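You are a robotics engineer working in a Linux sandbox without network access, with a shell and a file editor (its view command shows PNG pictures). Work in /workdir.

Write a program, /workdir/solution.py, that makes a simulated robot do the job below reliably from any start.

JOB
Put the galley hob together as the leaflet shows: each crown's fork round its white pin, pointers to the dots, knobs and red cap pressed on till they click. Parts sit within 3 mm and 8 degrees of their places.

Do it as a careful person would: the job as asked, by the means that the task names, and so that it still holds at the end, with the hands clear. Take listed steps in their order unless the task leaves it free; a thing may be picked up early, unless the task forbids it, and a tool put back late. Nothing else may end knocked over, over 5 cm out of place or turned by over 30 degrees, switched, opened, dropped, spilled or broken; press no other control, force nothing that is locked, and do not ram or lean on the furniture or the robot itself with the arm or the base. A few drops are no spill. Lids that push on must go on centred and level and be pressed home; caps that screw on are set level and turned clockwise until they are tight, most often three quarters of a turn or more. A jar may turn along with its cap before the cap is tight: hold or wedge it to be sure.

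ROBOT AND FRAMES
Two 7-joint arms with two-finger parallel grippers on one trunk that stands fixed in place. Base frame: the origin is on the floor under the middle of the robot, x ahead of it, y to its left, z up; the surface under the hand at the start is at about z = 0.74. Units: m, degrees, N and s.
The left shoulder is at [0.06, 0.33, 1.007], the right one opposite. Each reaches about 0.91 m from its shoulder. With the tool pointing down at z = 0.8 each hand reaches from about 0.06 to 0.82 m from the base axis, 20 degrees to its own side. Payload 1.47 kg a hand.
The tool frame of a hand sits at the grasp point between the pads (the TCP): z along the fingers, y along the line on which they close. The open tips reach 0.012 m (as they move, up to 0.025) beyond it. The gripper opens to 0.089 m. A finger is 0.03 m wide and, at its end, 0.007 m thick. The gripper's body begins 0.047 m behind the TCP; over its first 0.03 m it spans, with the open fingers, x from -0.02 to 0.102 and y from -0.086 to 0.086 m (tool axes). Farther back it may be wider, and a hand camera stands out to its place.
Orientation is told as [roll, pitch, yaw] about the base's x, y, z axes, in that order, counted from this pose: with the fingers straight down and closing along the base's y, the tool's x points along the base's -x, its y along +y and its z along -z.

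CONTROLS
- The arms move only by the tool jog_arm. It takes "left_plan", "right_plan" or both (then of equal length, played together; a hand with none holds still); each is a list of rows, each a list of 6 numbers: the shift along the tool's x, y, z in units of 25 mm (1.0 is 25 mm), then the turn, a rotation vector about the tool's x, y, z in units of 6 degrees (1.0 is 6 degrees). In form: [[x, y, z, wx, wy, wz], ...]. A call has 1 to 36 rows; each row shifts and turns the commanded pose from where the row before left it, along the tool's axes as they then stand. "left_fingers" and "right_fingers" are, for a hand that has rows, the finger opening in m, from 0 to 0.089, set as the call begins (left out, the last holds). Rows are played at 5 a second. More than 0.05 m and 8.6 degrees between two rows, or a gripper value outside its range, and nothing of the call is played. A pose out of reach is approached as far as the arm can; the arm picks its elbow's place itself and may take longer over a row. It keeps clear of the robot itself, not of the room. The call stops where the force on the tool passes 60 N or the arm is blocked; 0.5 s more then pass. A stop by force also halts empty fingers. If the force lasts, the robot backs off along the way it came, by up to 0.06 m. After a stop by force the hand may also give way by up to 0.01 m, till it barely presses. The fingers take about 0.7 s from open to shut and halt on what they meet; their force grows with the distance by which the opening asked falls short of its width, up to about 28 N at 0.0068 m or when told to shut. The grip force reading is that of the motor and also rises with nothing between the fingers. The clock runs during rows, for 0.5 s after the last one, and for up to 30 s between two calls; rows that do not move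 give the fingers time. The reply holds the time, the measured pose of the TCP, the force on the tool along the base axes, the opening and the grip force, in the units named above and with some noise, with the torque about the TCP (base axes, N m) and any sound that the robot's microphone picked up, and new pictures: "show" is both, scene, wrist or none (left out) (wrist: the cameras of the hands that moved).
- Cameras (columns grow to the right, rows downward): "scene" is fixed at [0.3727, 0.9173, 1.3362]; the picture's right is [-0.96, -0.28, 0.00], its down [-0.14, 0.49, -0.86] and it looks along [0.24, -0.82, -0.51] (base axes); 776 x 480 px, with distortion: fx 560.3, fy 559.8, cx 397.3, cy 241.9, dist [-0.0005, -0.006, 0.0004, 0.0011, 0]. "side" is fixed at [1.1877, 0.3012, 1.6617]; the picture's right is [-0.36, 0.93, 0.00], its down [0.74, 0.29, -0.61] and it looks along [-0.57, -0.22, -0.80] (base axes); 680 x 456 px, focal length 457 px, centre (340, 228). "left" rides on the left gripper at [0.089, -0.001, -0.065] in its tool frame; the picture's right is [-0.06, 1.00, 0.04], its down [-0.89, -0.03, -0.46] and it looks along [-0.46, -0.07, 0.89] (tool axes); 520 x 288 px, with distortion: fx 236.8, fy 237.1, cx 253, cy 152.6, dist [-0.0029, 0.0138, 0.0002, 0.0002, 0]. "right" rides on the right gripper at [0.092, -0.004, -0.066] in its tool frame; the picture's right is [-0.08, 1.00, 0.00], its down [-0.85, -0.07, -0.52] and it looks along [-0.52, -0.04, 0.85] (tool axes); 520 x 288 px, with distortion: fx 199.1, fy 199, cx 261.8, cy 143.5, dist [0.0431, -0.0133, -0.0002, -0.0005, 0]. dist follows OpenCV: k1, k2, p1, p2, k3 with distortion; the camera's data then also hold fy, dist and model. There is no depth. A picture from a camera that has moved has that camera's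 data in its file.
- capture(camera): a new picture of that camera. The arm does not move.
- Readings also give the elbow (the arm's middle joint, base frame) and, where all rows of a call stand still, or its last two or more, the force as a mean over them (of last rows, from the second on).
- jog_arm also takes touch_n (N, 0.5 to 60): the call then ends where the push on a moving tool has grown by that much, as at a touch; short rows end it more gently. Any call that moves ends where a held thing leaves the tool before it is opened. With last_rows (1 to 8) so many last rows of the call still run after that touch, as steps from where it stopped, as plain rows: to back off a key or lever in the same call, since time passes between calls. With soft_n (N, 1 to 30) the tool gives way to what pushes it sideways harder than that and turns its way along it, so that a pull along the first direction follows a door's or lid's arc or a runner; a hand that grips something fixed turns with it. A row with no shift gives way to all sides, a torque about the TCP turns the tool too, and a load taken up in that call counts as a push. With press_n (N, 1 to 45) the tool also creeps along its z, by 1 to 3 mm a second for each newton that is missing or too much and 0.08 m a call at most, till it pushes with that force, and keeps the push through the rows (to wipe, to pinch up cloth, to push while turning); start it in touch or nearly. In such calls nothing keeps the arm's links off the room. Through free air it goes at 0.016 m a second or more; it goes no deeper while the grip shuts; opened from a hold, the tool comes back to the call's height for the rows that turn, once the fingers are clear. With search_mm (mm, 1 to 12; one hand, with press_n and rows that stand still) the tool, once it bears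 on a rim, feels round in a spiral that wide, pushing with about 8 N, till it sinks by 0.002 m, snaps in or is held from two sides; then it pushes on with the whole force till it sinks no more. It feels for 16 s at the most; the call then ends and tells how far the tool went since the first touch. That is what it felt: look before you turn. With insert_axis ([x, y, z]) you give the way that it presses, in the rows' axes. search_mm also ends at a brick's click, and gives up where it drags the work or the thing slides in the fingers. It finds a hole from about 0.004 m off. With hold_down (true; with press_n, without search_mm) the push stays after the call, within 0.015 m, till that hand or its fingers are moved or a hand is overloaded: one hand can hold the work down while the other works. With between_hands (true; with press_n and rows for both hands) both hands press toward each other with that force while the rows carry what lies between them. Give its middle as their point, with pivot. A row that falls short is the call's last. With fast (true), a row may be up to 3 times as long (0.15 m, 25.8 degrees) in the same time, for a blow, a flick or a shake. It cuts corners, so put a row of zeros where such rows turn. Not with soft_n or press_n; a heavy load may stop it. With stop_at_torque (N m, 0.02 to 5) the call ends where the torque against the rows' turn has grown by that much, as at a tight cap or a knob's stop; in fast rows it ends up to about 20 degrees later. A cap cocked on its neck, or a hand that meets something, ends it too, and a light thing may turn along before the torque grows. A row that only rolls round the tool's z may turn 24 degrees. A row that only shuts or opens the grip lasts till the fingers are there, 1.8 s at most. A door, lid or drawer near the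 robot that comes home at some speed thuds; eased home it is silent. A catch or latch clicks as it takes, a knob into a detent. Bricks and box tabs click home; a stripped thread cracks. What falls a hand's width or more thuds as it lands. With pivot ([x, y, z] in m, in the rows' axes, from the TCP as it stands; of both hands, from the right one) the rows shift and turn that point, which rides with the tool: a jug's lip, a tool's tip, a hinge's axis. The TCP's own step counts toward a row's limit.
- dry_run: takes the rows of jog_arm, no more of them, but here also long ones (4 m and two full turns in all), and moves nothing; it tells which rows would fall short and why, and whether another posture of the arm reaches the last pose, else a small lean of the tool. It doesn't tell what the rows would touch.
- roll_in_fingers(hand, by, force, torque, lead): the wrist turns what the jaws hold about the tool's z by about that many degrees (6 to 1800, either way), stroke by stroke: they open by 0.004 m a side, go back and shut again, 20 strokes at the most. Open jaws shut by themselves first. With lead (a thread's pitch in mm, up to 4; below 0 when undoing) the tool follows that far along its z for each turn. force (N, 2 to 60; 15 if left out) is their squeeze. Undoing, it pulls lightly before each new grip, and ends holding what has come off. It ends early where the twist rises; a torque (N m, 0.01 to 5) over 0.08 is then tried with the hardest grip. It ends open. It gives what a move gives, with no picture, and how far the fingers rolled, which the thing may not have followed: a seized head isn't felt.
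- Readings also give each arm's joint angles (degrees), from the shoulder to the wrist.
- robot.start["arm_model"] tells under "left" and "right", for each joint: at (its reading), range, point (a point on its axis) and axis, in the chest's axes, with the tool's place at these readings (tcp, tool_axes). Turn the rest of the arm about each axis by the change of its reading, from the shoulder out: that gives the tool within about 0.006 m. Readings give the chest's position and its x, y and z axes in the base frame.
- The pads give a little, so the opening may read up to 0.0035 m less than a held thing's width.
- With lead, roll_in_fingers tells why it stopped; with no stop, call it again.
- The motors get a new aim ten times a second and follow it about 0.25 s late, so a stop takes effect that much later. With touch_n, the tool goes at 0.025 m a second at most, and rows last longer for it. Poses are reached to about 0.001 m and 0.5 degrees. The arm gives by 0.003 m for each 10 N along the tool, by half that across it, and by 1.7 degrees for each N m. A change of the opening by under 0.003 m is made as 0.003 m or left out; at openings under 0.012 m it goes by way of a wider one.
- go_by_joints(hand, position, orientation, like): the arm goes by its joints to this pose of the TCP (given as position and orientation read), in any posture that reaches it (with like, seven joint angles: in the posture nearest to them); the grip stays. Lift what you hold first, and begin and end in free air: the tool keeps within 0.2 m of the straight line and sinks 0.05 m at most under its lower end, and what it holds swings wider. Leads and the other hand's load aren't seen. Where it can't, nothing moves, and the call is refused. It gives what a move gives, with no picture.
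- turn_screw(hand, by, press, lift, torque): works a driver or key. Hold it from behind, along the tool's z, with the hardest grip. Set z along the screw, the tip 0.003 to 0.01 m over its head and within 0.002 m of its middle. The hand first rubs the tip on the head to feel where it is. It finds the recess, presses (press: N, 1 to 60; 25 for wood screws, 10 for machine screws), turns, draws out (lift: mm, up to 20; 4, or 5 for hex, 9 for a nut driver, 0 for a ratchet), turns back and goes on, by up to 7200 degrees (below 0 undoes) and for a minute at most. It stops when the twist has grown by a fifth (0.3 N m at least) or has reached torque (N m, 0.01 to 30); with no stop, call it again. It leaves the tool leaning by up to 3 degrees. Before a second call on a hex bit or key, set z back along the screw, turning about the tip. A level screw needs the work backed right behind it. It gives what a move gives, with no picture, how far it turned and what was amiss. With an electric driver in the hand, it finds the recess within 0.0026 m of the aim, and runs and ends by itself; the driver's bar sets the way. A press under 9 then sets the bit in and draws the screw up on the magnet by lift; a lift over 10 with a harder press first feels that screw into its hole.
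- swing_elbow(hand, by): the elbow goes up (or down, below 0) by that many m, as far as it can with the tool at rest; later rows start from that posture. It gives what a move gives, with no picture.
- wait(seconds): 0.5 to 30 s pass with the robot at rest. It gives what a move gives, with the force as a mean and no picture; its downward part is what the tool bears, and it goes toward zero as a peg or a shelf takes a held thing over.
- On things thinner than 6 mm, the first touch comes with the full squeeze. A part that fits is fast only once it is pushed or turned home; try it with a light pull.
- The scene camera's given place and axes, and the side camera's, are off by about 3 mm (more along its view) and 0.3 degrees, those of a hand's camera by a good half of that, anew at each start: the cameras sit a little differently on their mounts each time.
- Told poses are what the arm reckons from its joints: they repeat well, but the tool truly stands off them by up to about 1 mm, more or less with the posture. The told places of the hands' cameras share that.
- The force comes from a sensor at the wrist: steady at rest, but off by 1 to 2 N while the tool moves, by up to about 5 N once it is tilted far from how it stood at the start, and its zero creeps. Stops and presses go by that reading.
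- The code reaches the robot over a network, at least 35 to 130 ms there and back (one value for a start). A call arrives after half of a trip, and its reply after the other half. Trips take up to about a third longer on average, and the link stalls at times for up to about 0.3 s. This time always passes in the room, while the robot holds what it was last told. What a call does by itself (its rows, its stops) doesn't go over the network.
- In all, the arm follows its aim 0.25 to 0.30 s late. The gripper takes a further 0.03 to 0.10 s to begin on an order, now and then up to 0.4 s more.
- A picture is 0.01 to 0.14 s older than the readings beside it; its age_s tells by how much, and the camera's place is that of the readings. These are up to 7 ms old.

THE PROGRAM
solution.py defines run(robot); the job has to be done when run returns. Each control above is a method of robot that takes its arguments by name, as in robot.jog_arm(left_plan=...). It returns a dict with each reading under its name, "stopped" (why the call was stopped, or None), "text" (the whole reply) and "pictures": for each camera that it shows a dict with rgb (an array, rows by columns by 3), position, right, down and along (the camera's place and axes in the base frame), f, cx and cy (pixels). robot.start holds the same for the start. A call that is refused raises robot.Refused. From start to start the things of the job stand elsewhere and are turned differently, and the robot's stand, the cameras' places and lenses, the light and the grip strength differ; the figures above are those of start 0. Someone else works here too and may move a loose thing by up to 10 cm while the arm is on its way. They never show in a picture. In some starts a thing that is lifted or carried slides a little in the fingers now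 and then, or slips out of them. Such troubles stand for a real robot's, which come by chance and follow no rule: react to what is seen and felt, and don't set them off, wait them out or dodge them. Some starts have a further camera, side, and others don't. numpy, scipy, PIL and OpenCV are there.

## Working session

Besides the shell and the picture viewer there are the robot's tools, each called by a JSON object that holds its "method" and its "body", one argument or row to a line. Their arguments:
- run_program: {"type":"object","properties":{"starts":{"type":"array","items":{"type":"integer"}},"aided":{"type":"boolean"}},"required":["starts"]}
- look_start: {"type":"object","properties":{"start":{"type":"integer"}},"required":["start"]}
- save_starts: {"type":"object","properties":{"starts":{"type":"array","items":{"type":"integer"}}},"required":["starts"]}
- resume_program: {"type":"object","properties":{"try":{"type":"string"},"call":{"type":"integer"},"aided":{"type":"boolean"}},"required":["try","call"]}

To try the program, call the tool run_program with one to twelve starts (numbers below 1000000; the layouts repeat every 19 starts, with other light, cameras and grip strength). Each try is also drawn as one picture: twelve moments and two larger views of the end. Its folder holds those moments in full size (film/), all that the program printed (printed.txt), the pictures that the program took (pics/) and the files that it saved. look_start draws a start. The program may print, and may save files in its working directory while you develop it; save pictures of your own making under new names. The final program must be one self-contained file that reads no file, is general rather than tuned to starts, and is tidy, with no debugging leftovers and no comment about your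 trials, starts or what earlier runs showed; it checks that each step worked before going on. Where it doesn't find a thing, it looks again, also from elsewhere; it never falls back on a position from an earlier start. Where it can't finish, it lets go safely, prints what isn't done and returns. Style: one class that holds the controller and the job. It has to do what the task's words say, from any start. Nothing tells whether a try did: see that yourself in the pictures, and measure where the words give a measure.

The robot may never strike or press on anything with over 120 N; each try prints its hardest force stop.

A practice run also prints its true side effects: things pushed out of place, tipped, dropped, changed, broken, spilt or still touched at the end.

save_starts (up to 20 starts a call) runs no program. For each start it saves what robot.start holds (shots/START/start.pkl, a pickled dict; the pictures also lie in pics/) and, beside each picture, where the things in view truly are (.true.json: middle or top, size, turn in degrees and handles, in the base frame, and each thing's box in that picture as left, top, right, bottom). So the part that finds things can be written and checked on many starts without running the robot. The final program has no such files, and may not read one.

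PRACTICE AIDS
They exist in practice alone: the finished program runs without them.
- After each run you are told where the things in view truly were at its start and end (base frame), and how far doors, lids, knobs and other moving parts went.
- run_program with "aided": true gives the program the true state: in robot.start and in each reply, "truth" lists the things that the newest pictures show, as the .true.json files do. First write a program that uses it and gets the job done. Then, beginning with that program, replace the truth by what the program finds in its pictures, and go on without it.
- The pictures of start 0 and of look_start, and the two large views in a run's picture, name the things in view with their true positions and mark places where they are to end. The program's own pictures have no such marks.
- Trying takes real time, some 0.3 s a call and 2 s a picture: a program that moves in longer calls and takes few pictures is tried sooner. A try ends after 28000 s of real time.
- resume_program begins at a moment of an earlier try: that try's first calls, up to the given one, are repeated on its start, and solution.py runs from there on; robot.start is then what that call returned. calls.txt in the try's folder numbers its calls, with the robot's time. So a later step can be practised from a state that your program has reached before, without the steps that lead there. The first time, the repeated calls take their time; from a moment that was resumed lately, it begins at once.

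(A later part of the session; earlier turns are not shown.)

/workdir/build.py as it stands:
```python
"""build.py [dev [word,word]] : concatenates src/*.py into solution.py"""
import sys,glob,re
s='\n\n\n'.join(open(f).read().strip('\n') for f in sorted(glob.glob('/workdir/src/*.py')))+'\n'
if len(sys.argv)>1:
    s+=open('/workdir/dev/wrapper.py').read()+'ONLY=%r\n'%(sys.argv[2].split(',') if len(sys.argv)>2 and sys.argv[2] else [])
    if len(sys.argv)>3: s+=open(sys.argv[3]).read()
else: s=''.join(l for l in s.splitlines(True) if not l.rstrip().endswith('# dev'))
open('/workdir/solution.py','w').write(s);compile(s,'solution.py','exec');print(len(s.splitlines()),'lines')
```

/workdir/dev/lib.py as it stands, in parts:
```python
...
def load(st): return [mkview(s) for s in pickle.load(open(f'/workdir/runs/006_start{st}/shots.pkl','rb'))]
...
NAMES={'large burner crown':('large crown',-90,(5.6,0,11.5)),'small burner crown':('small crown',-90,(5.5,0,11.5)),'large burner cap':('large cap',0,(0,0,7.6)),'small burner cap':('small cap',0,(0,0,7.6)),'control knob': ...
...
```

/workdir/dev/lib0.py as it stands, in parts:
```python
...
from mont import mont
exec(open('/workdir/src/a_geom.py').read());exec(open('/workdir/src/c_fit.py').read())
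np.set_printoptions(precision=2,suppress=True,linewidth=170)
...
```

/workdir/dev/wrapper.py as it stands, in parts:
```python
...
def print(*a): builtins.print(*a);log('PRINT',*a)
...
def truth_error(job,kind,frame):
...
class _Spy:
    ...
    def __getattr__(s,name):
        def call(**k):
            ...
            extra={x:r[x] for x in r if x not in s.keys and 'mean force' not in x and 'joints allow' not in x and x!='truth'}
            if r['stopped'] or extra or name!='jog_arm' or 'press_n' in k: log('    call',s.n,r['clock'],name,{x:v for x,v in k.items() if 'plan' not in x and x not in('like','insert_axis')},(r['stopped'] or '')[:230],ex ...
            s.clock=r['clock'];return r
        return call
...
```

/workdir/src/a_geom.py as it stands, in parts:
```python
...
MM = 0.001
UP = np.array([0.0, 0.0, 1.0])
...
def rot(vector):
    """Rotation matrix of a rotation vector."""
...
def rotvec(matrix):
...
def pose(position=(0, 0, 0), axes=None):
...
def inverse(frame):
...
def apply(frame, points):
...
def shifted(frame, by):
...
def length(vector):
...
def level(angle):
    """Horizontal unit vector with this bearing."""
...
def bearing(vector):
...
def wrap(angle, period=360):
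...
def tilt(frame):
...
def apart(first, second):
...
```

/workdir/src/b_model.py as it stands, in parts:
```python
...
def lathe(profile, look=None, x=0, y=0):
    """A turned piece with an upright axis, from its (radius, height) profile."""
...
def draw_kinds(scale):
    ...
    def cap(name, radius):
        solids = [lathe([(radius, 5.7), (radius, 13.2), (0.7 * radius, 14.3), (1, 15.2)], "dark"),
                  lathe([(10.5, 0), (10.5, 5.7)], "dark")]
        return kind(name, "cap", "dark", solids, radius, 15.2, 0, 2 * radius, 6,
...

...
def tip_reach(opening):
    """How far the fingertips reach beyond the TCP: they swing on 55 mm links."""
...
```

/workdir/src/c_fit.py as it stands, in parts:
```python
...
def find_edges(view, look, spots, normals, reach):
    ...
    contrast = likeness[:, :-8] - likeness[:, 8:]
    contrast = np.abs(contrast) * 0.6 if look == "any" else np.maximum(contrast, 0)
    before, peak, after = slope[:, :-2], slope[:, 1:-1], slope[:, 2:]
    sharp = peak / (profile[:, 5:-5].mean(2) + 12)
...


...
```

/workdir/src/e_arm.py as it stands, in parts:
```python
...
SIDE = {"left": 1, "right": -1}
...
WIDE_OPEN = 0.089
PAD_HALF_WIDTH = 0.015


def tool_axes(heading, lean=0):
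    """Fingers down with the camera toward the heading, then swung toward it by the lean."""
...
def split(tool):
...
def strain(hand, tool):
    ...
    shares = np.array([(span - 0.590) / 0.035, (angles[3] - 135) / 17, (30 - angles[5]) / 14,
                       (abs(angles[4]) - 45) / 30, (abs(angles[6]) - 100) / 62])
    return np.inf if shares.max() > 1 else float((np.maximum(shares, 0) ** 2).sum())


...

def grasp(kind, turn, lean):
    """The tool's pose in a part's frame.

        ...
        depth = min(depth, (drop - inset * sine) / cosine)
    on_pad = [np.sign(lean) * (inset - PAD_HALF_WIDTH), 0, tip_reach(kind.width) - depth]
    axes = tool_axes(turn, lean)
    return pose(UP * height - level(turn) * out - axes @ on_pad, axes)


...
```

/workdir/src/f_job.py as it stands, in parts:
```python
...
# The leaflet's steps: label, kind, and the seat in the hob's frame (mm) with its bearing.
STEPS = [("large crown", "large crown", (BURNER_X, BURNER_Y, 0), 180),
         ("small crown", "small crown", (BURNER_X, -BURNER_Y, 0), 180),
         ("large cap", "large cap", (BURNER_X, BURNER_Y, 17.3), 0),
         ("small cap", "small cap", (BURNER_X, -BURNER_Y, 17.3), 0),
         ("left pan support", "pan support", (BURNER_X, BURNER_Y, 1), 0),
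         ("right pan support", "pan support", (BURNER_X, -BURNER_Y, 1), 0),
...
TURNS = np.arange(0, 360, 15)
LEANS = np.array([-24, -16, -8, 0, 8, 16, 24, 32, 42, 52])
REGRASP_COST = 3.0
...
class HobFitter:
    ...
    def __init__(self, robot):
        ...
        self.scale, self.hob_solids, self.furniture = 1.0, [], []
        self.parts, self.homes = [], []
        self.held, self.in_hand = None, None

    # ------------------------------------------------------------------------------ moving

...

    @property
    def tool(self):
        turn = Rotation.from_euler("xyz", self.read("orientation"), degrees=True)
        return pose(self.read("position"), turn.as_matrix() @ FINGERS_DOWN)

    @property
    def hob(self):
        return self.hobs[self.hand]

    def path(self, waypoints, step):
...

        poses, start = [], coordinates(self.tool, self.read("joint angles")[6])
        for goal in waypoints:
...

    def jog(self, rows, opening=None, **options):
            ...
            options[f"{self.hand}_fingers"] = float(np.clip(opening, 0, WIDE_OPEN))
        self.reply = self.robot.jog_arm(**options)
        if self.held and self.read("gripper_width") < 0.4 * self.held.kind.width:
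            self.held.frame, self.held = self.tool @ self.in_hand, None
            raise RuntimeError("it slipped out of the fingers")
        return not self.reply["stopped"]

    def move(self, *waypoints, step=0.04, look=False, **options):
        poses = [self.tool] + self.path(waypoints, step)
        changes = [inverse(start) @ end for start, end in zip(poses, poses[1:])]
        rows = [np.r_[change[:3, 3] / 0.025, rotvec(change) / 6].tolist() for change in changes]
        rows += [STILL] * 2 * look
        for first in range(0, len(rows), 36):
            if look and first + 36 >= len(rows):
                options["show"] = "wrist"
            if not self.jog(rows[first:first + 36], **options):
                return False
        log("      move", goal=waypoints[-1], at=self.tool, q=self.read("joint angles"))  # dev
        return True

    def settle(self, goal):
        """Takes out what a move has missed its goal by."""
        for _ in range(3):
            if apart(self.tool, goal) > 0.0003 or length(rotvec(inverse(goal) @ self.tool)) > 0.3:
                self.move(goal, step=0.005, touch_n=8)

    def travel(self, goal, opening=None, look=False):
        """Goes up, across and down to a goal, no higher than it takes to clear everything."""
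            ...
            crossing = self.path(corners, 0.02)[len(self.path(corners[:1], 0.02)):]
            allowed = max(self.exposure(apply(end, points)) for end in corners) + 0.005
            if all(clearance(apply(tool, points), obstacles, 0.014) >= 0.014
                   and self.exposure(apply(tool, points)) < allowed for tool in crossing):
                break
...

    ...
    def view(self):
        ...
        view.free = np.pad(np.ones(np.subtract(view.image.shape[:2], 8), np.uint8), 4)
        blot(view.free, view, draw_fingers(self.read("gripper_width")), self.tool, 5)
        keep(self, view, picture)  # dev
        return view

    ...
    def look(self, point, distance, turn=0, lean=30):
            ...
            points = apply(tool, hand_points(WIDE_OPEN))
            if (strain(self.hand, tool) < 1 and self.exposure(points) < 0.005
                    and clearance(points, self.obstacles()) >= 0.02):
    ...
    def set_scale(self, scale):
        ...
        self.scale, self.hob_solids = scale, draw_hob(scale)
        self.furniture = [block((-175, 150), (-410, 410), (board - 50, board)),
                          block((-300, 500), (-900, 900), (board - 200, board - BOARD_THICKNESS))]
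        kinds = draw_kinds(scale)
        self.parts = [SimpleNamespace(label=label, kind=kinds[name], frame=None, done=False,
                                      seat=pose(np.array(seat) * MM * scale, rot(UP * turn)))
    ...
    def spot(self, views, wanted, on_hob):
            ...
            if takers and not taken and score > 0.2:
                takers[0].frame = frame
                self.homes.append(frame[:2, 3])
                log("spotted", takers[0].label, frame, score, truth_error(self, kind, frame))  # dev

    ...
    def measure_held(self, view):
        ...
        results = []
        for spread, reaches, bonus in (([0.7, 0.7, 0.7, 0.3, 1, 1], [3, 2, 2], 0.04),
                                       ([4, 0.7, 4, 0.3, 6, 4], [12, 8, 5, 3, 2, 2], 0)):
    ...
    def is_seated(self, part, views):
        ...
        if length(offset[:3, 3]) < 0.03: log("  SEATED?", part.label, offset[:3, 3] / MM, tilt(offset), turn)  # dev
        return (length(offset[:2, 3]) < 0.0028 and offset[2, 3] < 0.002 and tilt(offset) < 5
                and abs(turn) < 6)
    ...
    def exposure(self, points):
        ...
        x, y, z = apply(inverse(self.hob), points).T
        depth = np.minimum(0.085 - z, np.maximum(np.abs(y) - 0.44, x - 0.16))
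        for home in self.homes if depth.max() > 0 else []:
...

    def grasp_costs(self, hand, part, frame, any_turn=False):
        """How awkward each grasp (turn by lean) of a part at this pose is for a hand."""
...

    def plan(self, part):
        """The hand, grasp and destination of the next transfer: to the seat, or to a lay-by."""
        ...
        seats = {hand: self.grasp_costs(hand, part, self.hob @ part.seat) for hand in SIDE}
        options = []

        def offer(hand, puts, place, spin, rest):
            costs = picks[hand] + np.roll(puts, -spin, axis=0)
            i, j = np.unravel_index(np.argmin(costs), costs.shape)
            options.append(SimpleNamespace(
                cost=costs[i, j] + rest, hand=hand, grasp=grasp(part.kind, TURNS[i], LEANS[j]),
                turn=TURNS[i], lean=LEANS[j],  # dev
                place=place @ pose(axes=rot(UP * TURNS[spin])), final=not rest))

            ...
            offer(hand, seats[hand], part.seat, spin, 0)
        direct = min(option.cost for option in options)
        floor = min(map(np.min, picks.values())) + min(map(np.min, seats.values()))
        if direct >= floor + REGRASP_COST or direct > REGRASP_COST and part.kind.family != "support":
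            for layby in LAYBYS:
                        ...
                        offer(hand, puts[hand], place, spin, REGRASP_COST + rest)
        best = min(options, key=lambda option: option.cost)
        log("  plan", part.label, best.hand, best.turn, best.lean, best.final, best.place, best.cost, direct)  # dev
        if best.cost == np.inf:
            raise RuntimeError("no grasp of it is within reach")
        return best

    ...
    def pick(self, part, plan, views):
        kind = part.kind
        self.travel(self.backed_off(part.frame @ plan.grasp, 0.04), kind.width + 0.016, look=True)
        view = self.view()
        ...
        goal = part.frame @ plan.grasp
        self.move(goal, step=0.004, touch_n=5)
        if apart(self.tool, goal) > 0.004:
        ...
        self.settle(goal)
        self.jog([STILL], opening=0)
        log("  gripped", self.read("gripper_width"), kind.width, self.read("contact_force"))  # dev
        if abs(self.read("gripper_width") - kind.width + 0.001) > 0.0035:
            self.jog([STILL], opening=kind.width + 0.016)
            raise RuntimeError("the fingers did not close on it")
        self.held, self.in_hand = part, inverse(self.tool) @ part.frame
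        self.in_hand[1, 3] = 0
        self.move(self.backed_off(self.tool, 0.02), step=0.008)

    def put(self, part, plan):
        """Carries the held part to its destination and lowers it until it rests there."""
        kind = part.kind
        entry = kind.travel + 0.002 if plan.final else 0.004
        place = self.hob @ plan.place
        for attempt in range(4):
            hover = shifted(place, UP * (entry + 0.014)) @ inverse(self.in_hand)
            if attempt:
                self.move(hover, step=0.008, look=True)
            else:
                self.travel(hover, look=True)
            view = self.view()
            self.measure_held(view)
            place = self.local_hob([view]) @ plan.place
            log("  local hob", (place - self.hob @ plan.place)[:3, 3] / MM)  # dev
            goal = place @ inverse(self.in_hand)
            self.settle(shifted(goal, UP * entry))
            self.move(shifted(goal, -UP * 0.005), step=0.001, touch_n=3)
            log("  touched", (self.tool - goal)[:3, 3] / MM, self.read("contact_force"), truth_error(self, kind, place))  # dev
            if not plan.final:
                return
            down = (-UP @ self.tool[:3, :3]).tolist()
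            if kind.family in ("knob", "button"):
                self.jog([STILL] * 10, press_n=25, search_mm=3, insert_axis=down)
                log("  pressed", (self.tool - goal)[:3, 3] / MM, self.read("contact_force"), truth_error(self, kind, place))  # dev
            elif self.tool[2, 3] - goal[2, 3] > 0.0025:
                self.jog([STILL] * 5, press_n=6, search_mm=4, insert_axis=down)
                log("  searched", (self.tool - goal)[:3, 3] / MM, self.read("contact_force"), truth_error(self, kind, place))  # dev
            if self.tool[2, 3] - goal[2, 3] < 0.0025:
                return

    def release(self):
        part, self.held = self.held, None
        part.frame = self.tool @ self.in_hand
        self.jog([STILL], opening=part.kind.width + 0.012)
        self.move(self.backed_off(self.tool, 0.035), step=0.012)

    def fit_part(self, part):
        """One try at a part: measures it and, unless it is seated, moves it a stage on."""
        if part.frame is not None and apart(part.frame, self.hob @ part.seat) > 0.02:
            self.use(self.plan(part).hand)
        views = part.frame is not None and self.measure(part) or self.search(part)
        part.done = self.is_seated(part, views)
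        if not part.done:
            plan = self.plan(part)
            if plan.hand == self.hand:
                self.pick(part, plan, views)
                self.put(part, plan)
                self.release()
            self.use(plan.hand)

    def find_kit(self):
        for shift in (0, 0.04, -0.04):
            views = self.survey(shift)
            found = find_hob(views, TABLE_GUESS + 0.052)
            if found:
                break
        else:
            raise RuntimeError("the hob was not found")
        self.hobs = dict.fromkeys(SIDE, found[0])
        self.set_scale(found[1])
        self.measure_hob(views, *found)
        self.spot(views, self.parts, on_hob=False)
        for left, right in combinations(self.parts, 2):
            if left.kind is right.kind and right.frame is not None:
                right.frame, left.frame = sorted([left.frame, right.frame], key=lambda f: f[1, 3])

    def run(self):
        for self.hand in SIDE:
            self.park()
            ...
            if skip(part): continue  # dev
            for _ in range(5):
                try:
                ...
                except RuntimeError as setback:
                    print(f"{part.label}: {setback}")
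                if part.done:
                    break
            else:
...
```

```bash
cd /workdir && python3 - <<'E'
p='src/c_fit.py';s=open(p).read()
s=s.replace('''    contrast = np.abs(contrast) * 0.6 if look == "any" else np.maximum(contrast, 0)
''','''    expected, opposite = {"any": (0.6, 0.6), "glossy": (1, 0.5)}.get(look, (1, 0))
    contrast = np.maximum(contrast * expected, -contrast * opposite)
''')
open(p,'w').write(s)
p='src/b_model.py';s=open(p).read()
s=s.replace('''(1, 15.2)], "dark"),
                  lathe([(10.5, 0), (10.5, 5.7)], "dark")]''','''(1, 15.2)], "glossy"),
                  lathe([(10.5, 0), (10.5, 5.7)], "glossy")]''')
open(p,'w').write(s)

p='src/f_job.py';s=open(p).read()
def rep(a,b,n=1):
    global s
    assert s.count(a)>=1,a
    s=s.replace(a,b)
def between(a,b,new):
    global s
    i=s.index(a);j=s.index(b,i);s=s[:i]+new+s[j:]
rep("BURNER_Y, 0), 180)","BURNER_Y, 1.1), 180)");rep("17.3), 0)","18), 0)");rep("BURNER_Y, 1), 0)","BURNER_Y, 0), 0)")
rep("LEANS = np.array([-24, -16, -8, 0, 8, 16, 24, 32, 42, 52])","LEANS = np.array([-24, -16, -8, 0, 8, 16, 24, 32, 42, 52, 62, 72, 82, 90])\nSTEEPEST_LEAN = 62")
rep('''        self.parts, self.homes = [], []
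        self.held, self.in_hand = None, None
''','''        self.aims = {}
        self.parts = []
        self.held, self.in_hand = None, None
        self.clicked = False
''')
rep('''    @property
    def hob(self):''','''    @property
    def aim(self):
        """The commanded pose, which the arm follows in steps of 1 mm and half a degree."""
        lag = inverse(self.tool) @ self.aims.get(self.hand, self.tool)
        return self.tool @ pose(np.clip(lag[:3, 3], -0.0006, 0.0006),
                                rot(np.clip(rotvec(lag), -0.3, 0.3)))

    @property
    def hob(self):''')
rep('poses, start = [], coordinates(self.tool, self.read','poses, start = [], coordinates(self.aim, self.read')
between("        self.reply = self.robot.jog_arm(**options)","    def travel",'''        self.reply = self.robot.jog_arm(**options)
        self.clicked |= "click" in self.reply["text"]
        if self.reply["stopped"] or "press_n" in options:
            self.aims[self.hand] = self.tool
        if self.held and self.read("gripper_width") < 0.4 * self.held.kind.width:
            self.held.frame, self.held = self.tool @ self.in_hand, None
            raise RuntimeError("it slipped out of the fingers")
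        return not self.reply["stopped"]

    def move(self, *waypoints, step=0.04, look=False, **options):
        poses = [self.aim] + self.path(waypoints, step)
        changes = [inverse(start) @ end for start, end in zip(poses, poses[1:])]
        rows = [np.r_[change[:3, 3] / 0.025, rotvec(change) / 6].tolist() for change in changes]
        rows += [STILL] * 2 * look
        self.aims[self.hand] = waypoints[-1]
        for first in range(0, len(rows), 36):
            if look and first + 36 >= len(rows):
                options["show"] = "wrist"
            if not self.jog(rows[first:first + 36], **options):
                log("      stop", self.read("contact_force"), goal=waypoints[-1], at=self.tool, q=self.read("joint angles"))  # dev
                return False
        log("      move", goal=waypoints[-1], at=self.tool, q=self.read("joint angles"))  # dev
        return True

''')
rep('''            allowed = max(self.exposure(apply(end, points)) for end in corners) + 0.005
''','')
rep("and self.exposure(apply(tool, points)) < allowed for","and not self.exposure(apply(tool, points)) for")
rep("and self.exposure(points) < 0.005","and not self.exposure(points)")
rep("self.tool, 5)\n","self.tool, 4)\n")
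rep('''                self.homes.append(frame[:2, 3])
''','')
between("        depth = np.minimum(0.085 - z","    def grasp_costs",'''        return np.max(np.maximum(np.abs(y) - 0.45, x - 0.17), initial=0.0, where=z < 0.09)

''')
rep("(board - 50, board))","(board - 50, board - 3))")
rep("[3, 2, 2], 0.04)","[3, 2, 2], 0.1)")
between("    def grasp_costs","    def plan",'''    def grasp_costs(self, hand, part, frame, layby=False):
        """How awkward each grasp (turn by lean) of a part at this pose is for a hand."""
        kind, obstacles = part.kind, self.obstacles(part)
        opening = round(kind.width + 0.016, 3)
        points = hand_points(opening) + UP * (tip_reach(kind.width) - tip_reach(opening))
        period, play = {"crown": (180, 30), "knob": (180, 0),
                        "support": (90, 0)}.get(kind.family, (360, 180))
        costs = np.full((len(TURNS), len(LEANS)), np.inf)
        for (i, turn), (j, lean) in product(enumerate(TURNS), enumerate(LEANS)):
            if layby or abs(wrap(turn, period)) <= play:
                rest = frame @ touchdown(kind, turn, lean) if layby else frame
                tool = rest @ grasp(kind, turn, lean)
                cost = strain(hand, tool) if lean <= 35 + tilt(part.frame) else np.inf
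                gap = clearance(apply(tool, points), obstacles, 0.006) if cost < np.inf else 0
                if gap > 0.001:
                    costs[i, j] = (cost + min(abs(lean) / 20, (lean / 20) ** 2) + 400 * (0.006 - gap)
                                   + 4 * tool[2, 1] ** 2 + 30 * self.exposure(apply(tool, points)))
        return costs

''')
rep('''place=place @ pose(axes=rot(UP * TURNS[spin])), final''','''place=place @ pose(axes=rot(UP * TURNS[spin])) @ touchdown(part.kind, TURNS[i], LEANS[j]), final''')
rep('''        options = []

        def offer''','''        for costs in seats.values():
            costs[:, LEANS > 35] = np.inf
        options = []

        def offer''')
rep("if direct >= floor + REGRASP_COST or direct > REGRASP_COST and part.kind.family != \"support\":","if direct > floor + REGRASP_COST and part.kind.family != \"support\":")
between("        self.move(goal, step=0.004, touch_n=5)","        self.jog([STILL], opening=0)",'''        if not any(self.move(goal, step=step, touch_n=5) for step in (0.004, 0.002)):
            if apart(self.tool, goal) > 0.004:
                raise RuntimeError("the fingers met something on the way to it")
            self.move(self.backed_off(self.tool, 0.001))
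''')
between("    def put(self","    def fit_part",'''    def put(self, part, plan):
        """Carries the held part to its destination and lowers it until it rests there."""
        kind = part.kind
        entry = kind.travel + 0.002 if plan.final else 0.004
        place = self.hob @ plan.place
        for attempt in range(4):
            hover = shifted(place, UP * (entry + 0.012)) @ inverse(self.in_hand)
            if attempt:
                self.move(hover, step=0.008, look=True)
            else:
                self.travel(hover, look=True)
            view = self.view()
            self.measure_held(view)
            place = self.local_hob([view]) @ plan.place
            log("  local hob", (place - self.hob @ plan.place)[:3, 3] / MM)  # dev
            goal = place @ inverse(self.in_hand)
            self.move(shifted(goal, UP * entry), step=0.004, touch_n=6)
            log("  entry", truth_error(self, kind, self.tool @ self.in_hand))  # dev
            self.move(shifted(goal, -UP * 0.008), step=0.001, touch_n=3)
            log("  touched", (self.tool - goal)[:3, 3] / MM, self.read("contact_force"), truth_error(self, kind, place))  # dev
            if plan.final and self.tool[2, 3] - goal[2, 3] > 0.003:
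                self.push(8, search_mm=3)
                log("  searched", (self.tool - goal)[:3, 3] / MM, self.read("contact_force"), truth_error(self, kind, place))  # dev
            if not plan.final or self.tool[2, 3] - goal[2, 3] < 0.003:
                return
        raise RuntimeError("it did not go into its seat")

    def push(self, force, **options):
        self.jog([STILL] * 8, press_n=force, insert_axis=(-UP @ self.tool[:3, :3]).tolist(),
                 **options)

    def push_until_click(self):
        for force in (15, 30, 45):
            if not self.clicked:
                self.push(force)
                log("  pressed", force, self.clicked, self.tool, self.read("contact_force"), self.reply.get(self.hand + "_mean force"))  # dev

    def press_home(self, part):
        """Presses on the top of a knob or the red cap with the fingertips together."""
        top = apply(part.frame, UP * part.kind.height)
        points, obstacles = hand_points(0.0), self.obstacles(part)
        tools = [pose(top, tool_axes(turn, lean)) @ pose(-UP * tip_reach(0))
                 for lean, turn in product((0, 4, 8), TURNS)]
        tool = min(tools, key=lambda tool: strain(self.hand, tool) + (180 - tilt(tool)) / 2
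                   - 200 * clearance(apply(tool, points), obstacles, 0.01))
        self.travel(shifted(tool, UP * 0.015), 0)
        self.move(shifted(tool, -UP * 0.005), step=0.002, touch_n=4)
        log("  on top", (self.tool - tool)[:3, 3] / MM)  # dev
        self.push_until_click()
        self.move(shifted(tool, UP * 0.02))

    def release(self):
        part, self.held = self.held, None
        part.frame = self.tool @ self.in_hand
        self.jog([STILL], opening=part.kind.width + 0.012)
        self.move(self.backed_off(self.aim, 0.035), step=0.012)

    def put_back(self, origin):
        """Returns the held part to where it was taken from."""
        self.travel(shifted(origin, UP * 0.02))
        self.move(shifted(origin, -UP * 0.005), step=0.002, touch_n=4)
        self.release()

''')
between("    def fit_part","    def find_kit",'''    def fit_part(self, part):
        """One try at a part: measures it and, unless it is seated, moves it a stage on."""
        if not part.lost and apart(part.frame, self.hob @ part.seat) > 0.02:
            part.lost = True
            with suppress(RuntimeError):
                self.use(self.plan(part).hand)
            part.lost = False
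        views = not part.lost and self.measure(part) or self.search(part)
        part.lost = False
        snaps = part.kind.family in ("knob", "button")
        if self.is_seated(part, views):
            part.done = self.clicked or part.pressed or not snaps
            if not part.done:
                self.press_home(part)
                part.pressed = True
            return
        plan = self.plan(part)
        if plan.hand != self.hand:
            self.use(plan.hand)
            return
        self.pick(part, plan, views)
        origin, self.clicked = part.frame @ inverse(self.in_hand), False
        try:
            self.put(part, plan)
            if plan.final and snaps:
                self.push_until_click()
            self.release()
        finally:
            if self.held:
                self.put_back(origin)

''')
rep("frame=None, done=False,","frame=None, done=False, lost=True, pressed=False,")
rep("                takers[0].frame = frame\n","                takers[0].frame, takers[0].lost = frame, False\n")
rep('''                    print(f"{part.label}: {setback}")
''','''                    print(f"{part.label}: {setback}")
                    part.lost = True
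''')
rep("for _ in range(5):","for _ in range(7):")
rep("offset[2, 3] < 0.002 and","abs(offset[2, 3]) < 0.003 and")
open(p,'w').write(s)
open('src/e_arm.py','a').write('''
def touchdown(kind, turn, lean):
    """A part's pose as it meets a surface. Past the steepest lean it is let go tilted."""
    if lean <= STEEPEST_LEAN:
        return np.eye(4)
    frame = pose(axes=rot(level(turn + 90) * (lean - STEEPEST_LEAN)))
    return shifted(frame, -UP * lowest(kind, frame))
''')
p='dev/wrapper.py';s=open(p).read()
rep("            s.clock=r['clock']","""            for l in r['text'].splitlines():
                if any(w in l for w in('sound','click','thud','heard','micro')):log('    TEXT',s.n,l)
            s.clock=r['clock']""")
rep("(r['stopped'] or '')[:230]","(r['stopped'] or '').split('; the commanded')[0].replace('the force on the tool changed by as much as was asked','TOUCH')[:230]")
open(p,'w').write(s)
E
python3 build.py dev
cat > dev/t4.py <<'E'
# offline planner test on the close-up cases
exec(open('/workdir/dev/lib.py').read())
C=pickle.load(open('/workdir/dev/cases.pkl','rb'));L=pickle.load(open('/workdir/dev/last.pkl','rb'))
def log(*a,**k): O.append('%s:%s %d/%d %s %.1f'%(a[1][:9],a[2][0],a[3],a[4],'' if a[5] else 'LAY',a[7]))
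for st in eval(sys.argv[1]):
    I=[i for i,c in enumerate(C) if c['id']==str(st)];c=C[I[0]];O=[];t0=time.time()
    J=HobFitter(SimpleNamespace(start={}));J.hobs=dict.fromkeys(SIDE,c['hob']);J.set_scale(c['scale'])
    for i in sorted(I,key=lambda i:-L[i][1,3]):
        p=[p for p in J.parts if p.kind.name==NAMES[C[i]['t']['name']][0] and p.frame is None][0];p.frame=L[i]
    for p in J.parts:
        for _ in range(3):
            try:b=J.plan(p)
            except RuntimeError:break
            J.hand=b.hand;p.frame=J.hob@pose(b.place[:3,3]*[1,1,b.final],rot(UP*bearing(b.place[:3,0])))
            if b.final:break
    print(st,' | '.join(O),'%.0fs'%(time.time()-t0))
E
python3 dev/t2.py >/dev/null; python3 dev/t4.py STARTS
```

```text
1315 lines
0 large cro:r 150/-8 LAY 5.6 | large cro:l 165/8  0.6 | small cro:l 150/16  2.8 | large cap:r 345/0 LAY 3.9 | large cap:l 345/8  0.9 | small cap:l 45/24  4.3 | left pan :l 270/8  0.3 | right pan:r 180/0  0.4 | left knob:l 0/0  0.3 | right kno:r 180/0  1.1 | red cap:r 135/0  0.0 5s
1 large cro:r 165/0 LAY 3.4 | large cro:l 165/0  0.3 | small cro:l 150/8  1.1 | large cap:r 255/0 LAY 4.2 | large cap:l 255/0  0.3 | small cap:l 195/-16  3.1 | left pan :l 0/8  0.4 | right pan:r 270/8  1.4 | left knob:l 0/0  0.3 | right kno:l 0/0  0.0 | red cap:l 0/0  1.7 4s
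2 large cro:r 165/0 LAY 3.3 | large cro:l 150/0  0.3 | small cro:l 180/0 LAY 3.4 | small cro:r 195/8  0.7 | large cap:r 180/-24  4.6 | small cap:l 180/-24  3.6 | left pan :l 180/8  0.3 | right pan:r 90/0  0.5 | left knob:l 0/0  0.3 | right kno:r 0/0  0.6 | red cap:r 30/8  0.4 4s
3 large cro:r 210/8  1.2 | small cro:r 210/16  1.5 | large cap:r 315/16  1.3 | small cap:l 180/0 LAY 3.5 | small cap:r 180/0  0.4 | left pan :l 0/8  1.4 | right pan:r 180/0  0.3 | left knob:l 0/0  0.3 | right kno:r 180/-16  2.8 | red cap:r 0/0  0.0 3s
5 large cro:r 150/0 LAY 6.6 | large cro:l 150/16  1.8 | small cro:r 180/0  0.6 | large cap:r 0/16  2.8 | small cap:l 240/0 LAY 3.6 | small cap:r 60/8  0.6 | left pan :l 270/8  0.8 | right pan:r 270/0  0.3 | left knob:l 0/0  0.3 | right kno:r 0/0  0.3 | red cap:r 135/0  0.9 4s
6 large cro:l 165/8  0.4 | small cro:l 195/8  0.4 | large cap:r 285/0 LAY 4.4 | large cap:l 285/0  0.3 | small cap:l 180/-16  2.3 | left pan :l 90/8  0.4 | right pan:r 270/8  0.6 | left knob:l 0/0  0.3 | right kno:r 0/0  0.4 | red cap:r 75/0  1.3 4s
9 large cro:r 165/-8 LAY 4.1 | large cro:l 180/0  0.3 | small cro:l 150/8  1.6 | large cap:r 345/0 LAY 4.5 | large cap:l 345/0  0.3 | small cap:l 270/8  0.9 | left pan :l 270/8  0.3 | right pan:r 270/8  0.9 | left knob:l 0/0  0.3 | right kno:l 0/0  0.1 | red cap:l 180/0  1.3 5s
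12 large cro:r 180/0 LAY 4.1 | large cro:l 165/8  1.1 | small cro:l 210/0 LAY 3.1 | small cro:r 210/0  0.4 | large cap:r 0/-24  3.1 | small cap:l 210/0 LAY 4.1 | small cap:r 30/0  0.5 | left pan :l 270/8  0.7 | right pan:r 90/0  0.3 | left knob:l 0/0  0.3 | right kno:r 180/-8  2.1 | red cap:l 180/-8  1.8 6s
33 large cro:l 150/-8  1.0 | small cro:l 0/-24  inf | large cap:r 225/-8 LAY 4.3 | large cap:l 90/0  0.3 | small cap:l 315/0  0.0 | left pan :l 0/8  0.3 | right pan:l 270/16  1.5 | left knob:l 0/0  2.2 | right kno:l 0/-8  1.1 | red cap:r 0/82 LAY 20.0 | red cap:l 300/0  0.7 5s
17 large cro:l 150/0  1.2 | small cro:l 210/-8 LAY 6.2 | small cro:r 195/16  1.8 | large cap:r 0/0 LAY 3.3 | large cap:l 180/8  0.6 | small cap:l 240/24  2.5 | left pan :l 0/8  0.3 | right pan:r 270/8  0.8 | left knob:l 0/0  1.5 | right kno:l 0/0  0.1 | red cap:r 150/0  0.4 4s
```

```bash
cd /workdir && cat > dev/ed.py <<'E'
class F:
    def __init__(s,p): s.p='/workdir/src/'+p if '/' not in p else p;s.s=open(s.p).read()
    def rep(s,a,b):
        assert a in s.s,a
        s.s=s.s.replace(a,b);open(s.p,'w').write(s.s)
    def between(s,a,b,new):
        i=s.s.index(a);j=s.s.index(b,i) if b else len(s.s);s.s=s.s[:i]+new+s.s[j:];open(s.p,'w').write(s.s)
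E
python3 - <<'E'
exec(open('/workdir/dev/ed.py').read())
f=F('e_arm.py')
f.rep('''def grasp(kind, turn, lean):''','''def grip_width(kind, turn):
    """The opening at which the jaws meet a part, or None if they cannot take it so turned."""
    off = abs(wrap(turn, 90 if kind.family == "support" else 180))
    if kind.family == "crown" and off == 90:
        return kind.radius + kind.solids[-1].high[0]
    return kind.width if off <= {"crown": 45, "knob": 0, "support": 0}.get(kind.family, 90) else None


def grasp(kind, turn, lean, width):''')
f.rep("tip_reach(kind.width) - depth]","tip_reach(width) - depth]")
f.rep("return pose(UP * height - level(turn) * out - axes @ on_pad, axes)","point = np.array([(width - kind.width) / 2, 0, height]) - level(turn) * out\n    return pose(point - axes @ on_pad, axes)")
f=F('f_job.py')
f.between("        opening = round(kind.width + 0.016, 3)","    def plan",'''        costs = np.full((len(TURNS), len(LEANS)), np.inf)
        for (i, turn), (j, lean) in product(enumerate(TURNS), enumerate(LEANS)):
            width = kind.width if layby else grip_width(kind, turn)
            if not width or lean > 35 + tilt(part.frame):
                continue
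            hold = grasp(kind, turn, lean, width)
            tool = frame @ touchdown(kind, turn, lean) @ hold if layby else frame @ hold
            cost = strain(hand, tool)
            if cost == np.inf:
                continue
            if kind.family == "crown" and not layby and abs(wrap(turn, 180)) in (30, 45):
                pads = apply(hold, hand_points(round(width, 3)))
                if clearance(pads, [(kind.solids[-2:], np.eye(4))]) < 0.0025:
                    continue
            opening = round(width + 0.016, 3)
            points = apply(tool, hand_points(opening) + UP * (tip_reach(width) - tip_reach(opening)))
            gap = clearance(points, obstacles, 0.006)
            if gap > 0.001:
                costs[i, j] = (cost + min(abs(lean) / 20, (lean / 20) ** 2) + 400 * (0.006 - gap)
                               + 4 * tool[2, 1] ** 2 + 30 * self.exposure(points))
        if kind.family == "crown" and not layby:
            costs[abs(wrap(TURNS, 180)) > 30] += 0.7
        return costs

''')
f.rep('''            options.append(SimpleNamespace(
                cost=costs[i, j] + rest, hand=hand, grasp=grasp(part.kind, TURNS[i], LEANS[j]),''','''            if costs[i, j] + rest == np.inf:
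                return
            width = grip_width(part.kind, TURNS[i])
            options.append(SimpleNamespace(
                cost=costs[i, j] + rest, hand=hand, width=width, grasp=grasp(part.kind, TURNS[i], LEANS[j], width),''')
f.rep("direct = min(option.cost for option in options)","direct = min((option.cost for option in options), default=np.inf)")
f.rep('''        best = min(options, key=lambda option: option.cost)
''','''        if not options:
            raise RuntimeError("no grasp of it is within reach")
        best = min(options, key=lambda option: option.cost)
''')
f.rep('''        if best.cost == np.inf:
            raise RuntimeError("no grasp of it is within reach")
''','')
f.rep('''            costs[:, LEANS > 35] = np.inf
''','''            costs[:, LEANS > 35] = np.inf
            costs[[grip_width(part.kind, turn) != part.kind.width for turn in TURNS]] = np.inf
''')
f.rep("0.04), kind.width + 0.016, look","0.04), plan.width + 0.016, look")
f.rep('''- kind.width + 0.001) > 0.0035:
            self.jog([STILL], opening=kind.width + 0.016)''','''- plan.width + 0.001) > 0.0035:
            self.jog([STILL], opening=plan.width + 0.016)''')
f.rep("self.in_hand[1, 3] = 0","self.in_hand[1, 3] = inverse(plan.grasp)[1, 3]")
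f.rep('opening=part.kind.width + 0.012','opening=self.read("gripper_width") + 0.012')
f.rep('self.read("gripper_width"), kind.width, self','(self.read("gripper_width") - plan.width) / MM, self')
E
python3 dev/t4.py 0,33,17; python3 build.py dev
```

```text
0 large cro:r 150/-8 LAY 5.6 | large cro:l 165/8  0.6 | small cro:l 150/16  2.8 | large cap:r 345/0 LAY 3.9 | large cap:l 345/8  0.9 | small cap:l 45/24  4.3 | left pan :l 270/8  0.3 | right pan:r 180/0  0.4 | left knob:l 0/0  0.3 | right kno:r 180/0  1.1 | red cap:r 135/0  0.0 4s
33 large cro:l 150/-8  1.0 | large cap:r 225/-8 LAY 4.3 | large cap:l 90/0  0.3 | small cap:l 315/0  0.0 | left pan :l 0/8  0.3 | right pan:l 270/16  1.5 | left knob:l 0/0  2.2 | right kno:l 0/-8  1.1 | red cap:r 0/82 LAY 20.0 | red cap:l 300/0  0.7 5s
17 large cro:l 150/0  1.2 | small cro:l 90/8 LAY 6.1 | small cro:r 195/16  1.8 | large cap:r 0/0 LAY 3.3 | large cap:l 180/8  0.6 | small cap:l 240/24  2.5 | left pan :l 0/8  0.3 | right pan:r 270/8  0.8 | left knob:l 0/0  1.5 | right kno:l 0/0  0.1 | red cap:r 150/0  0.4 4s
1336 lines
```

```bash
cd /workdir && python3 - <<'E'
exec(open('/workdir/dev/lib.py').read())
C=pickle.load(open('/workdir/dev/cases.pkl','rb'));L=pickle.load(open('/workdir/dev/last.pkl','rb'))
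c=C[80];J=HobFitter(SimpleNamespace(start={}));J.hobs=dict.fromkeys(SIDE,c['hob']);J.set_scale(c['scale']);p=J.parts[1];p.frame=L[80];k=p.kind
print(p.frame)
for turn in (45,90,135,225,270,315):
  for lean in (-24,0,24,42):
    w=grip_width(k,turn);T=p.frame@grasp(k,turn,lean,w)
    if length(split(T)[0])<46:print(turn,lean,'slant %.0f h %.0f roll %.2f gap %.1f'%(length(split(T)[0]),split(T)[1],T[2,1],clearance(apply(T,hand_points(w+.016)),J.obstacles(p))/MM),*[(posture(h,T)[0][3:].round(),round(float(posture(h,T)[1]),3)) for h in SIDE])
p=J.parts[8];k=p.kind;p.frame=[L[i] for i in range(72,81) if 'ign' in C[i]['t']['name']][0]
for h in SIDE:
    print(h,J.grasp_costs(h,p,p.frame).min(0))
    for l in LAYBYS:
        G=J.grasp_costs(h,p,J.hob@pose(np.array(l)*MM),True);print(l,G.min(0)[-5:],TURNS[G.argmin(0)[-1]])
E
```

```text
[[-0.11  0.77 -0.63  0.45]
 [-0.94 -0.28 -0.17  0.36]
 [-0.31  0.57  0.76  0.75]
 [ 0.    0.    0.    1.  ]]
45 -24 slant 40 h -49 roll -0.63 gap -9.3 (array([155., -87.,  35.,  40.]), 0.27) (array([ 79., -41.,   6., 148.]), 0.572)
45 0 slant 41 h -58 roll -0.63 gap -10.5 (array([ 156., -153.,   19.,   90.]), 0.261) (array([ 62., -54.,  41., 164.]), 0.612)
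90 -24 slant 22 h -9 roll -0.31 gap -3.6 (array([155., -64.,  17.,  50.]), 0.267) (array([ 63., -12.,  35.,  80.]), 0.61)
90 0 slant 41 h -13 roll -0.31 gap -7.6 (array([ 156., -151.,   20.,  134.]), 0.261) (array([ 64., -55.,  40., 120.]), 0.608)
135 -24 slant 19 h 30 roll 0.19 gap 2.6 (array([160.,  52.,  -0., -16.]), 0.243) (array([ 23., -19.,  72.,  42.]), 0.673)
135 0 slant 41 h 32 roll 0.19 gap -1.0 (array([ 156., -153.,   19., -180.]), 0.261) (array([ 62., -54.,  41.,  74.]), 0.612)
225 0 slant 41 h 122 roll 0.63 gap -10.5 (array([ 156., -153.,   19.,  -90.]), 0.261) (array([ 62., -54.,  41., -16.]), 0.612)
225 24 slant 40 h 131 roll 0.63 gap -9.3 (array([ 155.,  -87.,   35., -140.]), 0.27) (array([ 79., -41.,   6., -32.]), 0.572)
270 0 slant 41 h 167 roll 0.31 gap -7.6 (array([ 156., -151.,   20.,  -46.]), 0.261) (array([ 64., -55.,  40., -60.]), 0.608)
270 24 slant 22 h 171 roll 0.31 gap -3.6 (array([ 155.,  -64.,   17., -130.]), 0.267) (array([  63.,  -12.,   35., -100.]), 0.61)
270 42 slant 19 h 174 roll 0.31 gap -0.4 (array([ 144.,  -30.,   38., -156.]), 0.322) (array([  47.,   14.,   52., -122.]), 0.635)
315 0 slant 41 h -148 roll -0.19 gap -1.0 (array([ 156., -153.,   19.,    0.]), 0.261) (array([  62.,  -54.,   41., -106.]), 0.612)
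315 24 slant 19 h -150 roll -0.19 gap 2.6 (array([160.,  52.,  -0., 164.]), 0.243) (array([  23.,  -19.,   72., -138.]), 0.673)
315 42 slant 11 h -152 roll -0.19 gap 6.9 (array([ 149.,   24.,   28., -180.]), 0.296) (array([  23.,   -7.,   88., -142.]), 0.739)
left [inf inf inf inf inf inf inf inf inf inf inf inf inf inf]
(-92, 155, 0) [4.19 4.77 4.85 5.12 5.5 ] 120
(-92, -155, 0) [4.07 4.66 4.72 4.99 5.36] 75
(-92, 49, 0) [4.19 4.77 4.85 5.12 5.5 ] 105
(-92, -49, 0) [4.15 4.73 4.8  5.08 5.45] 90
right [ inf  inf  inf  inf  inf  inf  inf  inf  inf  inf  inf  inf 9.54 8.27]
(-92, 155, 0) [inf inf inf inf inf] 0
(-92, -155, 0) [4.04 4.94 5.02 5.3  5.68] 105
(-92, 49, 0) [4.85  inf  inf  inf  inf] 0
(-92, -49, 0) [4.32 5.81 5.9  6.19 6.58] 105
```

```bash
cd /workdir && python3 - <<'E'
exec(open('/workdir/dev/ed.py').read())
f=F('e_arm.py')
f.between("def touchdown","",'''def touchdown(kind, turn, lean):
    """A part's pose as it meets a surface: tilted, if the hand cannot lean far enough."""
    excess = lean - np.clip(lean, *LEAN_RANGE)
    frame = pose(axes=rot(level(turn + 90) * excess))
    return shifted(frame, -UP * lowest(kind, frame)) if excess else frame
''')
f.rep("PAD_HALF_WIDTH = 0.015","PAD_HALF_WIDTH = 0.015\nLEAN_RANGE = -24, 62")
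f=F('f_job.py')
f.rep("[-24, -16,","[-42, -32, -24, -16,");f.rep("\nSTEEPEST_LEAN = 62","")
f.rep("lean > 35 + tilt(part.frame)","abs(lean - 5) > 30 + tilt(part.frame)")
f.rep("costs[:, LEANS > 35]","costs[:, abs(LEANS - 5) > 30]")
E
python3 dev/t4.py 33,; python3 build.py dev
```

```text
33 large cro:l 150/-8  1.0 | large cap:r 225/-8 LAY 4.3 | large cap:l 90/0  0.3 | small cap:l 315/0  0.0 | left pan :l 0/8  0.3 | right pan:l 270/16  1.5 | left knob:l 0/0  2.2 | right kno:l 0/-8  1.1 | red cap:r 0/82 LAY 20.0 | red cap:l 300/0  0.7 5s
1335 lines
```

```bash
cd /workdir && python3 - <<'E'
exec(open('/workdir/dev/lib.py').read())
C=pickle.load(open('/workdir/dev/cases.pkl','rb'));L=pickle.load(open('/workdir/dev/last.pkl','rb'))
c=C[80];J=HobFitter(SimpleNamespace(start={}));J.hobs=dict.fromkeys(SIDE,c['hob']);J.set_scale(c['scale']);p=J.parts[1];p.frame=L[80];k=p.kind
for turn in (90,135,150,165,315,330):
  for lean in (-42,-32,32,42):
    w=grip_width(k,turn);G=grasp(k,turn,lean,w);T=p.frame@G
    if length(split(T)[0])<36:print(turn,lean,'slant %.0f h %.0f roll %.2f gap %.1f fork %.1f'%(length(split(T)[0]),split(T)[1],T[2,1],clearance(apply(T,hand_points(w+.016)),J.obstacles(p))/MM,clearance(apply(G,hand_points(w)),[(k.solids[-2:],np.eye(4))])/MM),*[(posture(h,T)[0][3:].round(),round(float(posture(h,T)[1]),3)) for h in SIDE])
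print(J.grasp_costs('left',p,p.frame).min(0))
for l in LAYBYS:print(J.grasp_costs('left',p,J.hob@pose(np.array(l)*MM),True).min(0))
E
```

```text
90 -42 slant 19 h -6 roll -0.31 gap -0.4 fork 0.0 (array([144., -30.,  38.,  24.]), 0.322) (array([47., 14., 52., 58.]), 0.635)
90 -32 slant 19 h -8 roll -0.31 gap -1.4 fork 0.3 (array([152., -44.,  25.,  34.]), 0.284) (array([58.,  2., 41., 68.]), 0.619)
135 -42 slant 11 h 28 roll 0.19 gap 6.9 fork 1.8 (array([149.,  24.,  28.,   0.]), 0.296) (array([23., -7., 88., 38.]), 0.739)
135 -32 slant 13 h 29 roll 0.19 gap 4.7 fork 1.2 (array([157.,  30.,  13.,  -2.]), 0.257) (array([ 23., -14.,  79.,  40.]), 0.701)
150 -42 slant 21 h 39 roll 0.34 gap 1.0 fork 6.5 (array([150.,  47.,  29., -12.]), 0.293) (array([ 23., -15.,  93.,  28.]), 0.762)
150 -32 slant 20 h 41 roll 0.34 gap 0.4 fork 5.1 (array([155.,  62.,  15., -20.]), 0.266) (array([ 23., -20.,  84.,  30.]), 0.719)
165 -42 slant 30 h 51 roll 0.47 gap -4.2 fork 11.4 (array([151.,  64.,  32., -20.]), 0.287) (array([ 23., -24.,  97.,  20.]), 0.778)
165 -32 slant 28 h 54 roll 0.47 gap -2.9 fork 10.3 (array([155.,  83.,  19., -30.]), 0.268) (array([ 23., -27.,  88.,  20.]), 0.732)
315 32 slant 13 h -151 roll -0.19 gap 4.7 fork 1.2 (array([157.,  30.,  13., 178.]), 0.257) (array([  23.,  -14.,   79., -140.]), 0.701)
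315 42 slant 11 h -152 roll -0.19 gap 6.9 fork 1.8 (array([ 149.,   24.,   28., -180.]), 0.296) (array([  23.,   -7.,   88., -142.]), 0.739)
330 32 slant 20 h -139 roll -0.34 gap 0.4 fork 5.1 (array([155.,  62.,  15., 160.]), 0.266) (array([  23.,  -20.,   84., -150.]), 0.719)
330 42 slant 21 h -141 roll -0.34 gap 1.0 fork 6.5 (array([150.,  47.,  29., 168.]), 0.293) (array([  23.,  -15.,   93., -152.]), 0.762)
[inf inf inf inf inf inf inf inf inf inf inf inf inf inf inf inf]
[2.1  1.6  1.2  0.64 0.16 0.   0.16 0.64 1.2  1.67 2.37 3.02 3.6  4.1   inf  inf]
[2.1  1.6  1.2  0.64 0.16 0.   0.16 0.64 1.2  1.64 2.3  2.9  3.48 3.97  inf  inf]
[2.1  1.6  1.2  0.64 0.16 0.   0.16 0.64 1.2  1.69 2.39 3.02 3.58 4.08  inf  inf]
[2.1  1.6  1.2  0.64 0.16 0.   0.16 0.64 1.2  1.67 2.35 2.98 3.56 4.06  inf  inf]
```

```bash
cd /workdir && python3 - <<'E'
exec(open('/workdir/dev/ed.py').read())
f=F('e_arm.py')
f.rep("- 100) / 62])","- 100) / 58]).clip(0)")
f.rep("return np.inf if shares.max() > 1 else float((np.maximum(shares, 0) ** 2).sum())","return np.inf if shares.max() > 1.2 else float((shares ** 2 + 30 * (shares - 1).clip(0)).sum())")
f=F('f_job.py')
f.rep("np.eye(4))]) < 0.0025:","np.eye(4))]) < 0.001:")
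f.rep("            costs[[grip_width(part.kind, turn) != part.kind.width for turn in TURNS]] = np.inf\n","""            if part.kind.family == "crown":
                costs[abs(wrap(TURNS, 180)) > 30] = np.inf
""")
E
python3 dev/t4.py 33,0; python3 build.py dev
```

```text
33 large cro:l 150/-8  1.0 | small cro:l 135/-42 LAY 9.3 | small cro:l 195/0  0.0 | large cap:r 225/-8 LAY 4.3 | large cap:l 90/0  0.3 | small cap:l 315/0  0.0 | left pan :l 0/8  0.3 | right pan:l 270/16  1.5 | left knob:l 0/0  2.2 | right kno:l 0/-8  1.1 | red cap:r 0/82 LAY 20.0 | red cap:l 300/0  0.7 8s
0 large cro:r 150/-8 LAY 5.6 | large cro:l 165/8  0.6 | small cro:l 150/16  2.8 | large cap:r 345/0 LAY 3.9 | large cap:l 345/8  0.9 | small cap:l 45/24  4.3 | left pan :l 270/8  0.3 | right pan:r 180/0  0.4 | left knob:l 0/0  0.3 | right kno:r 0/0  1.1 | red cap:r 135/0  0.0 5s
1336 lines
```

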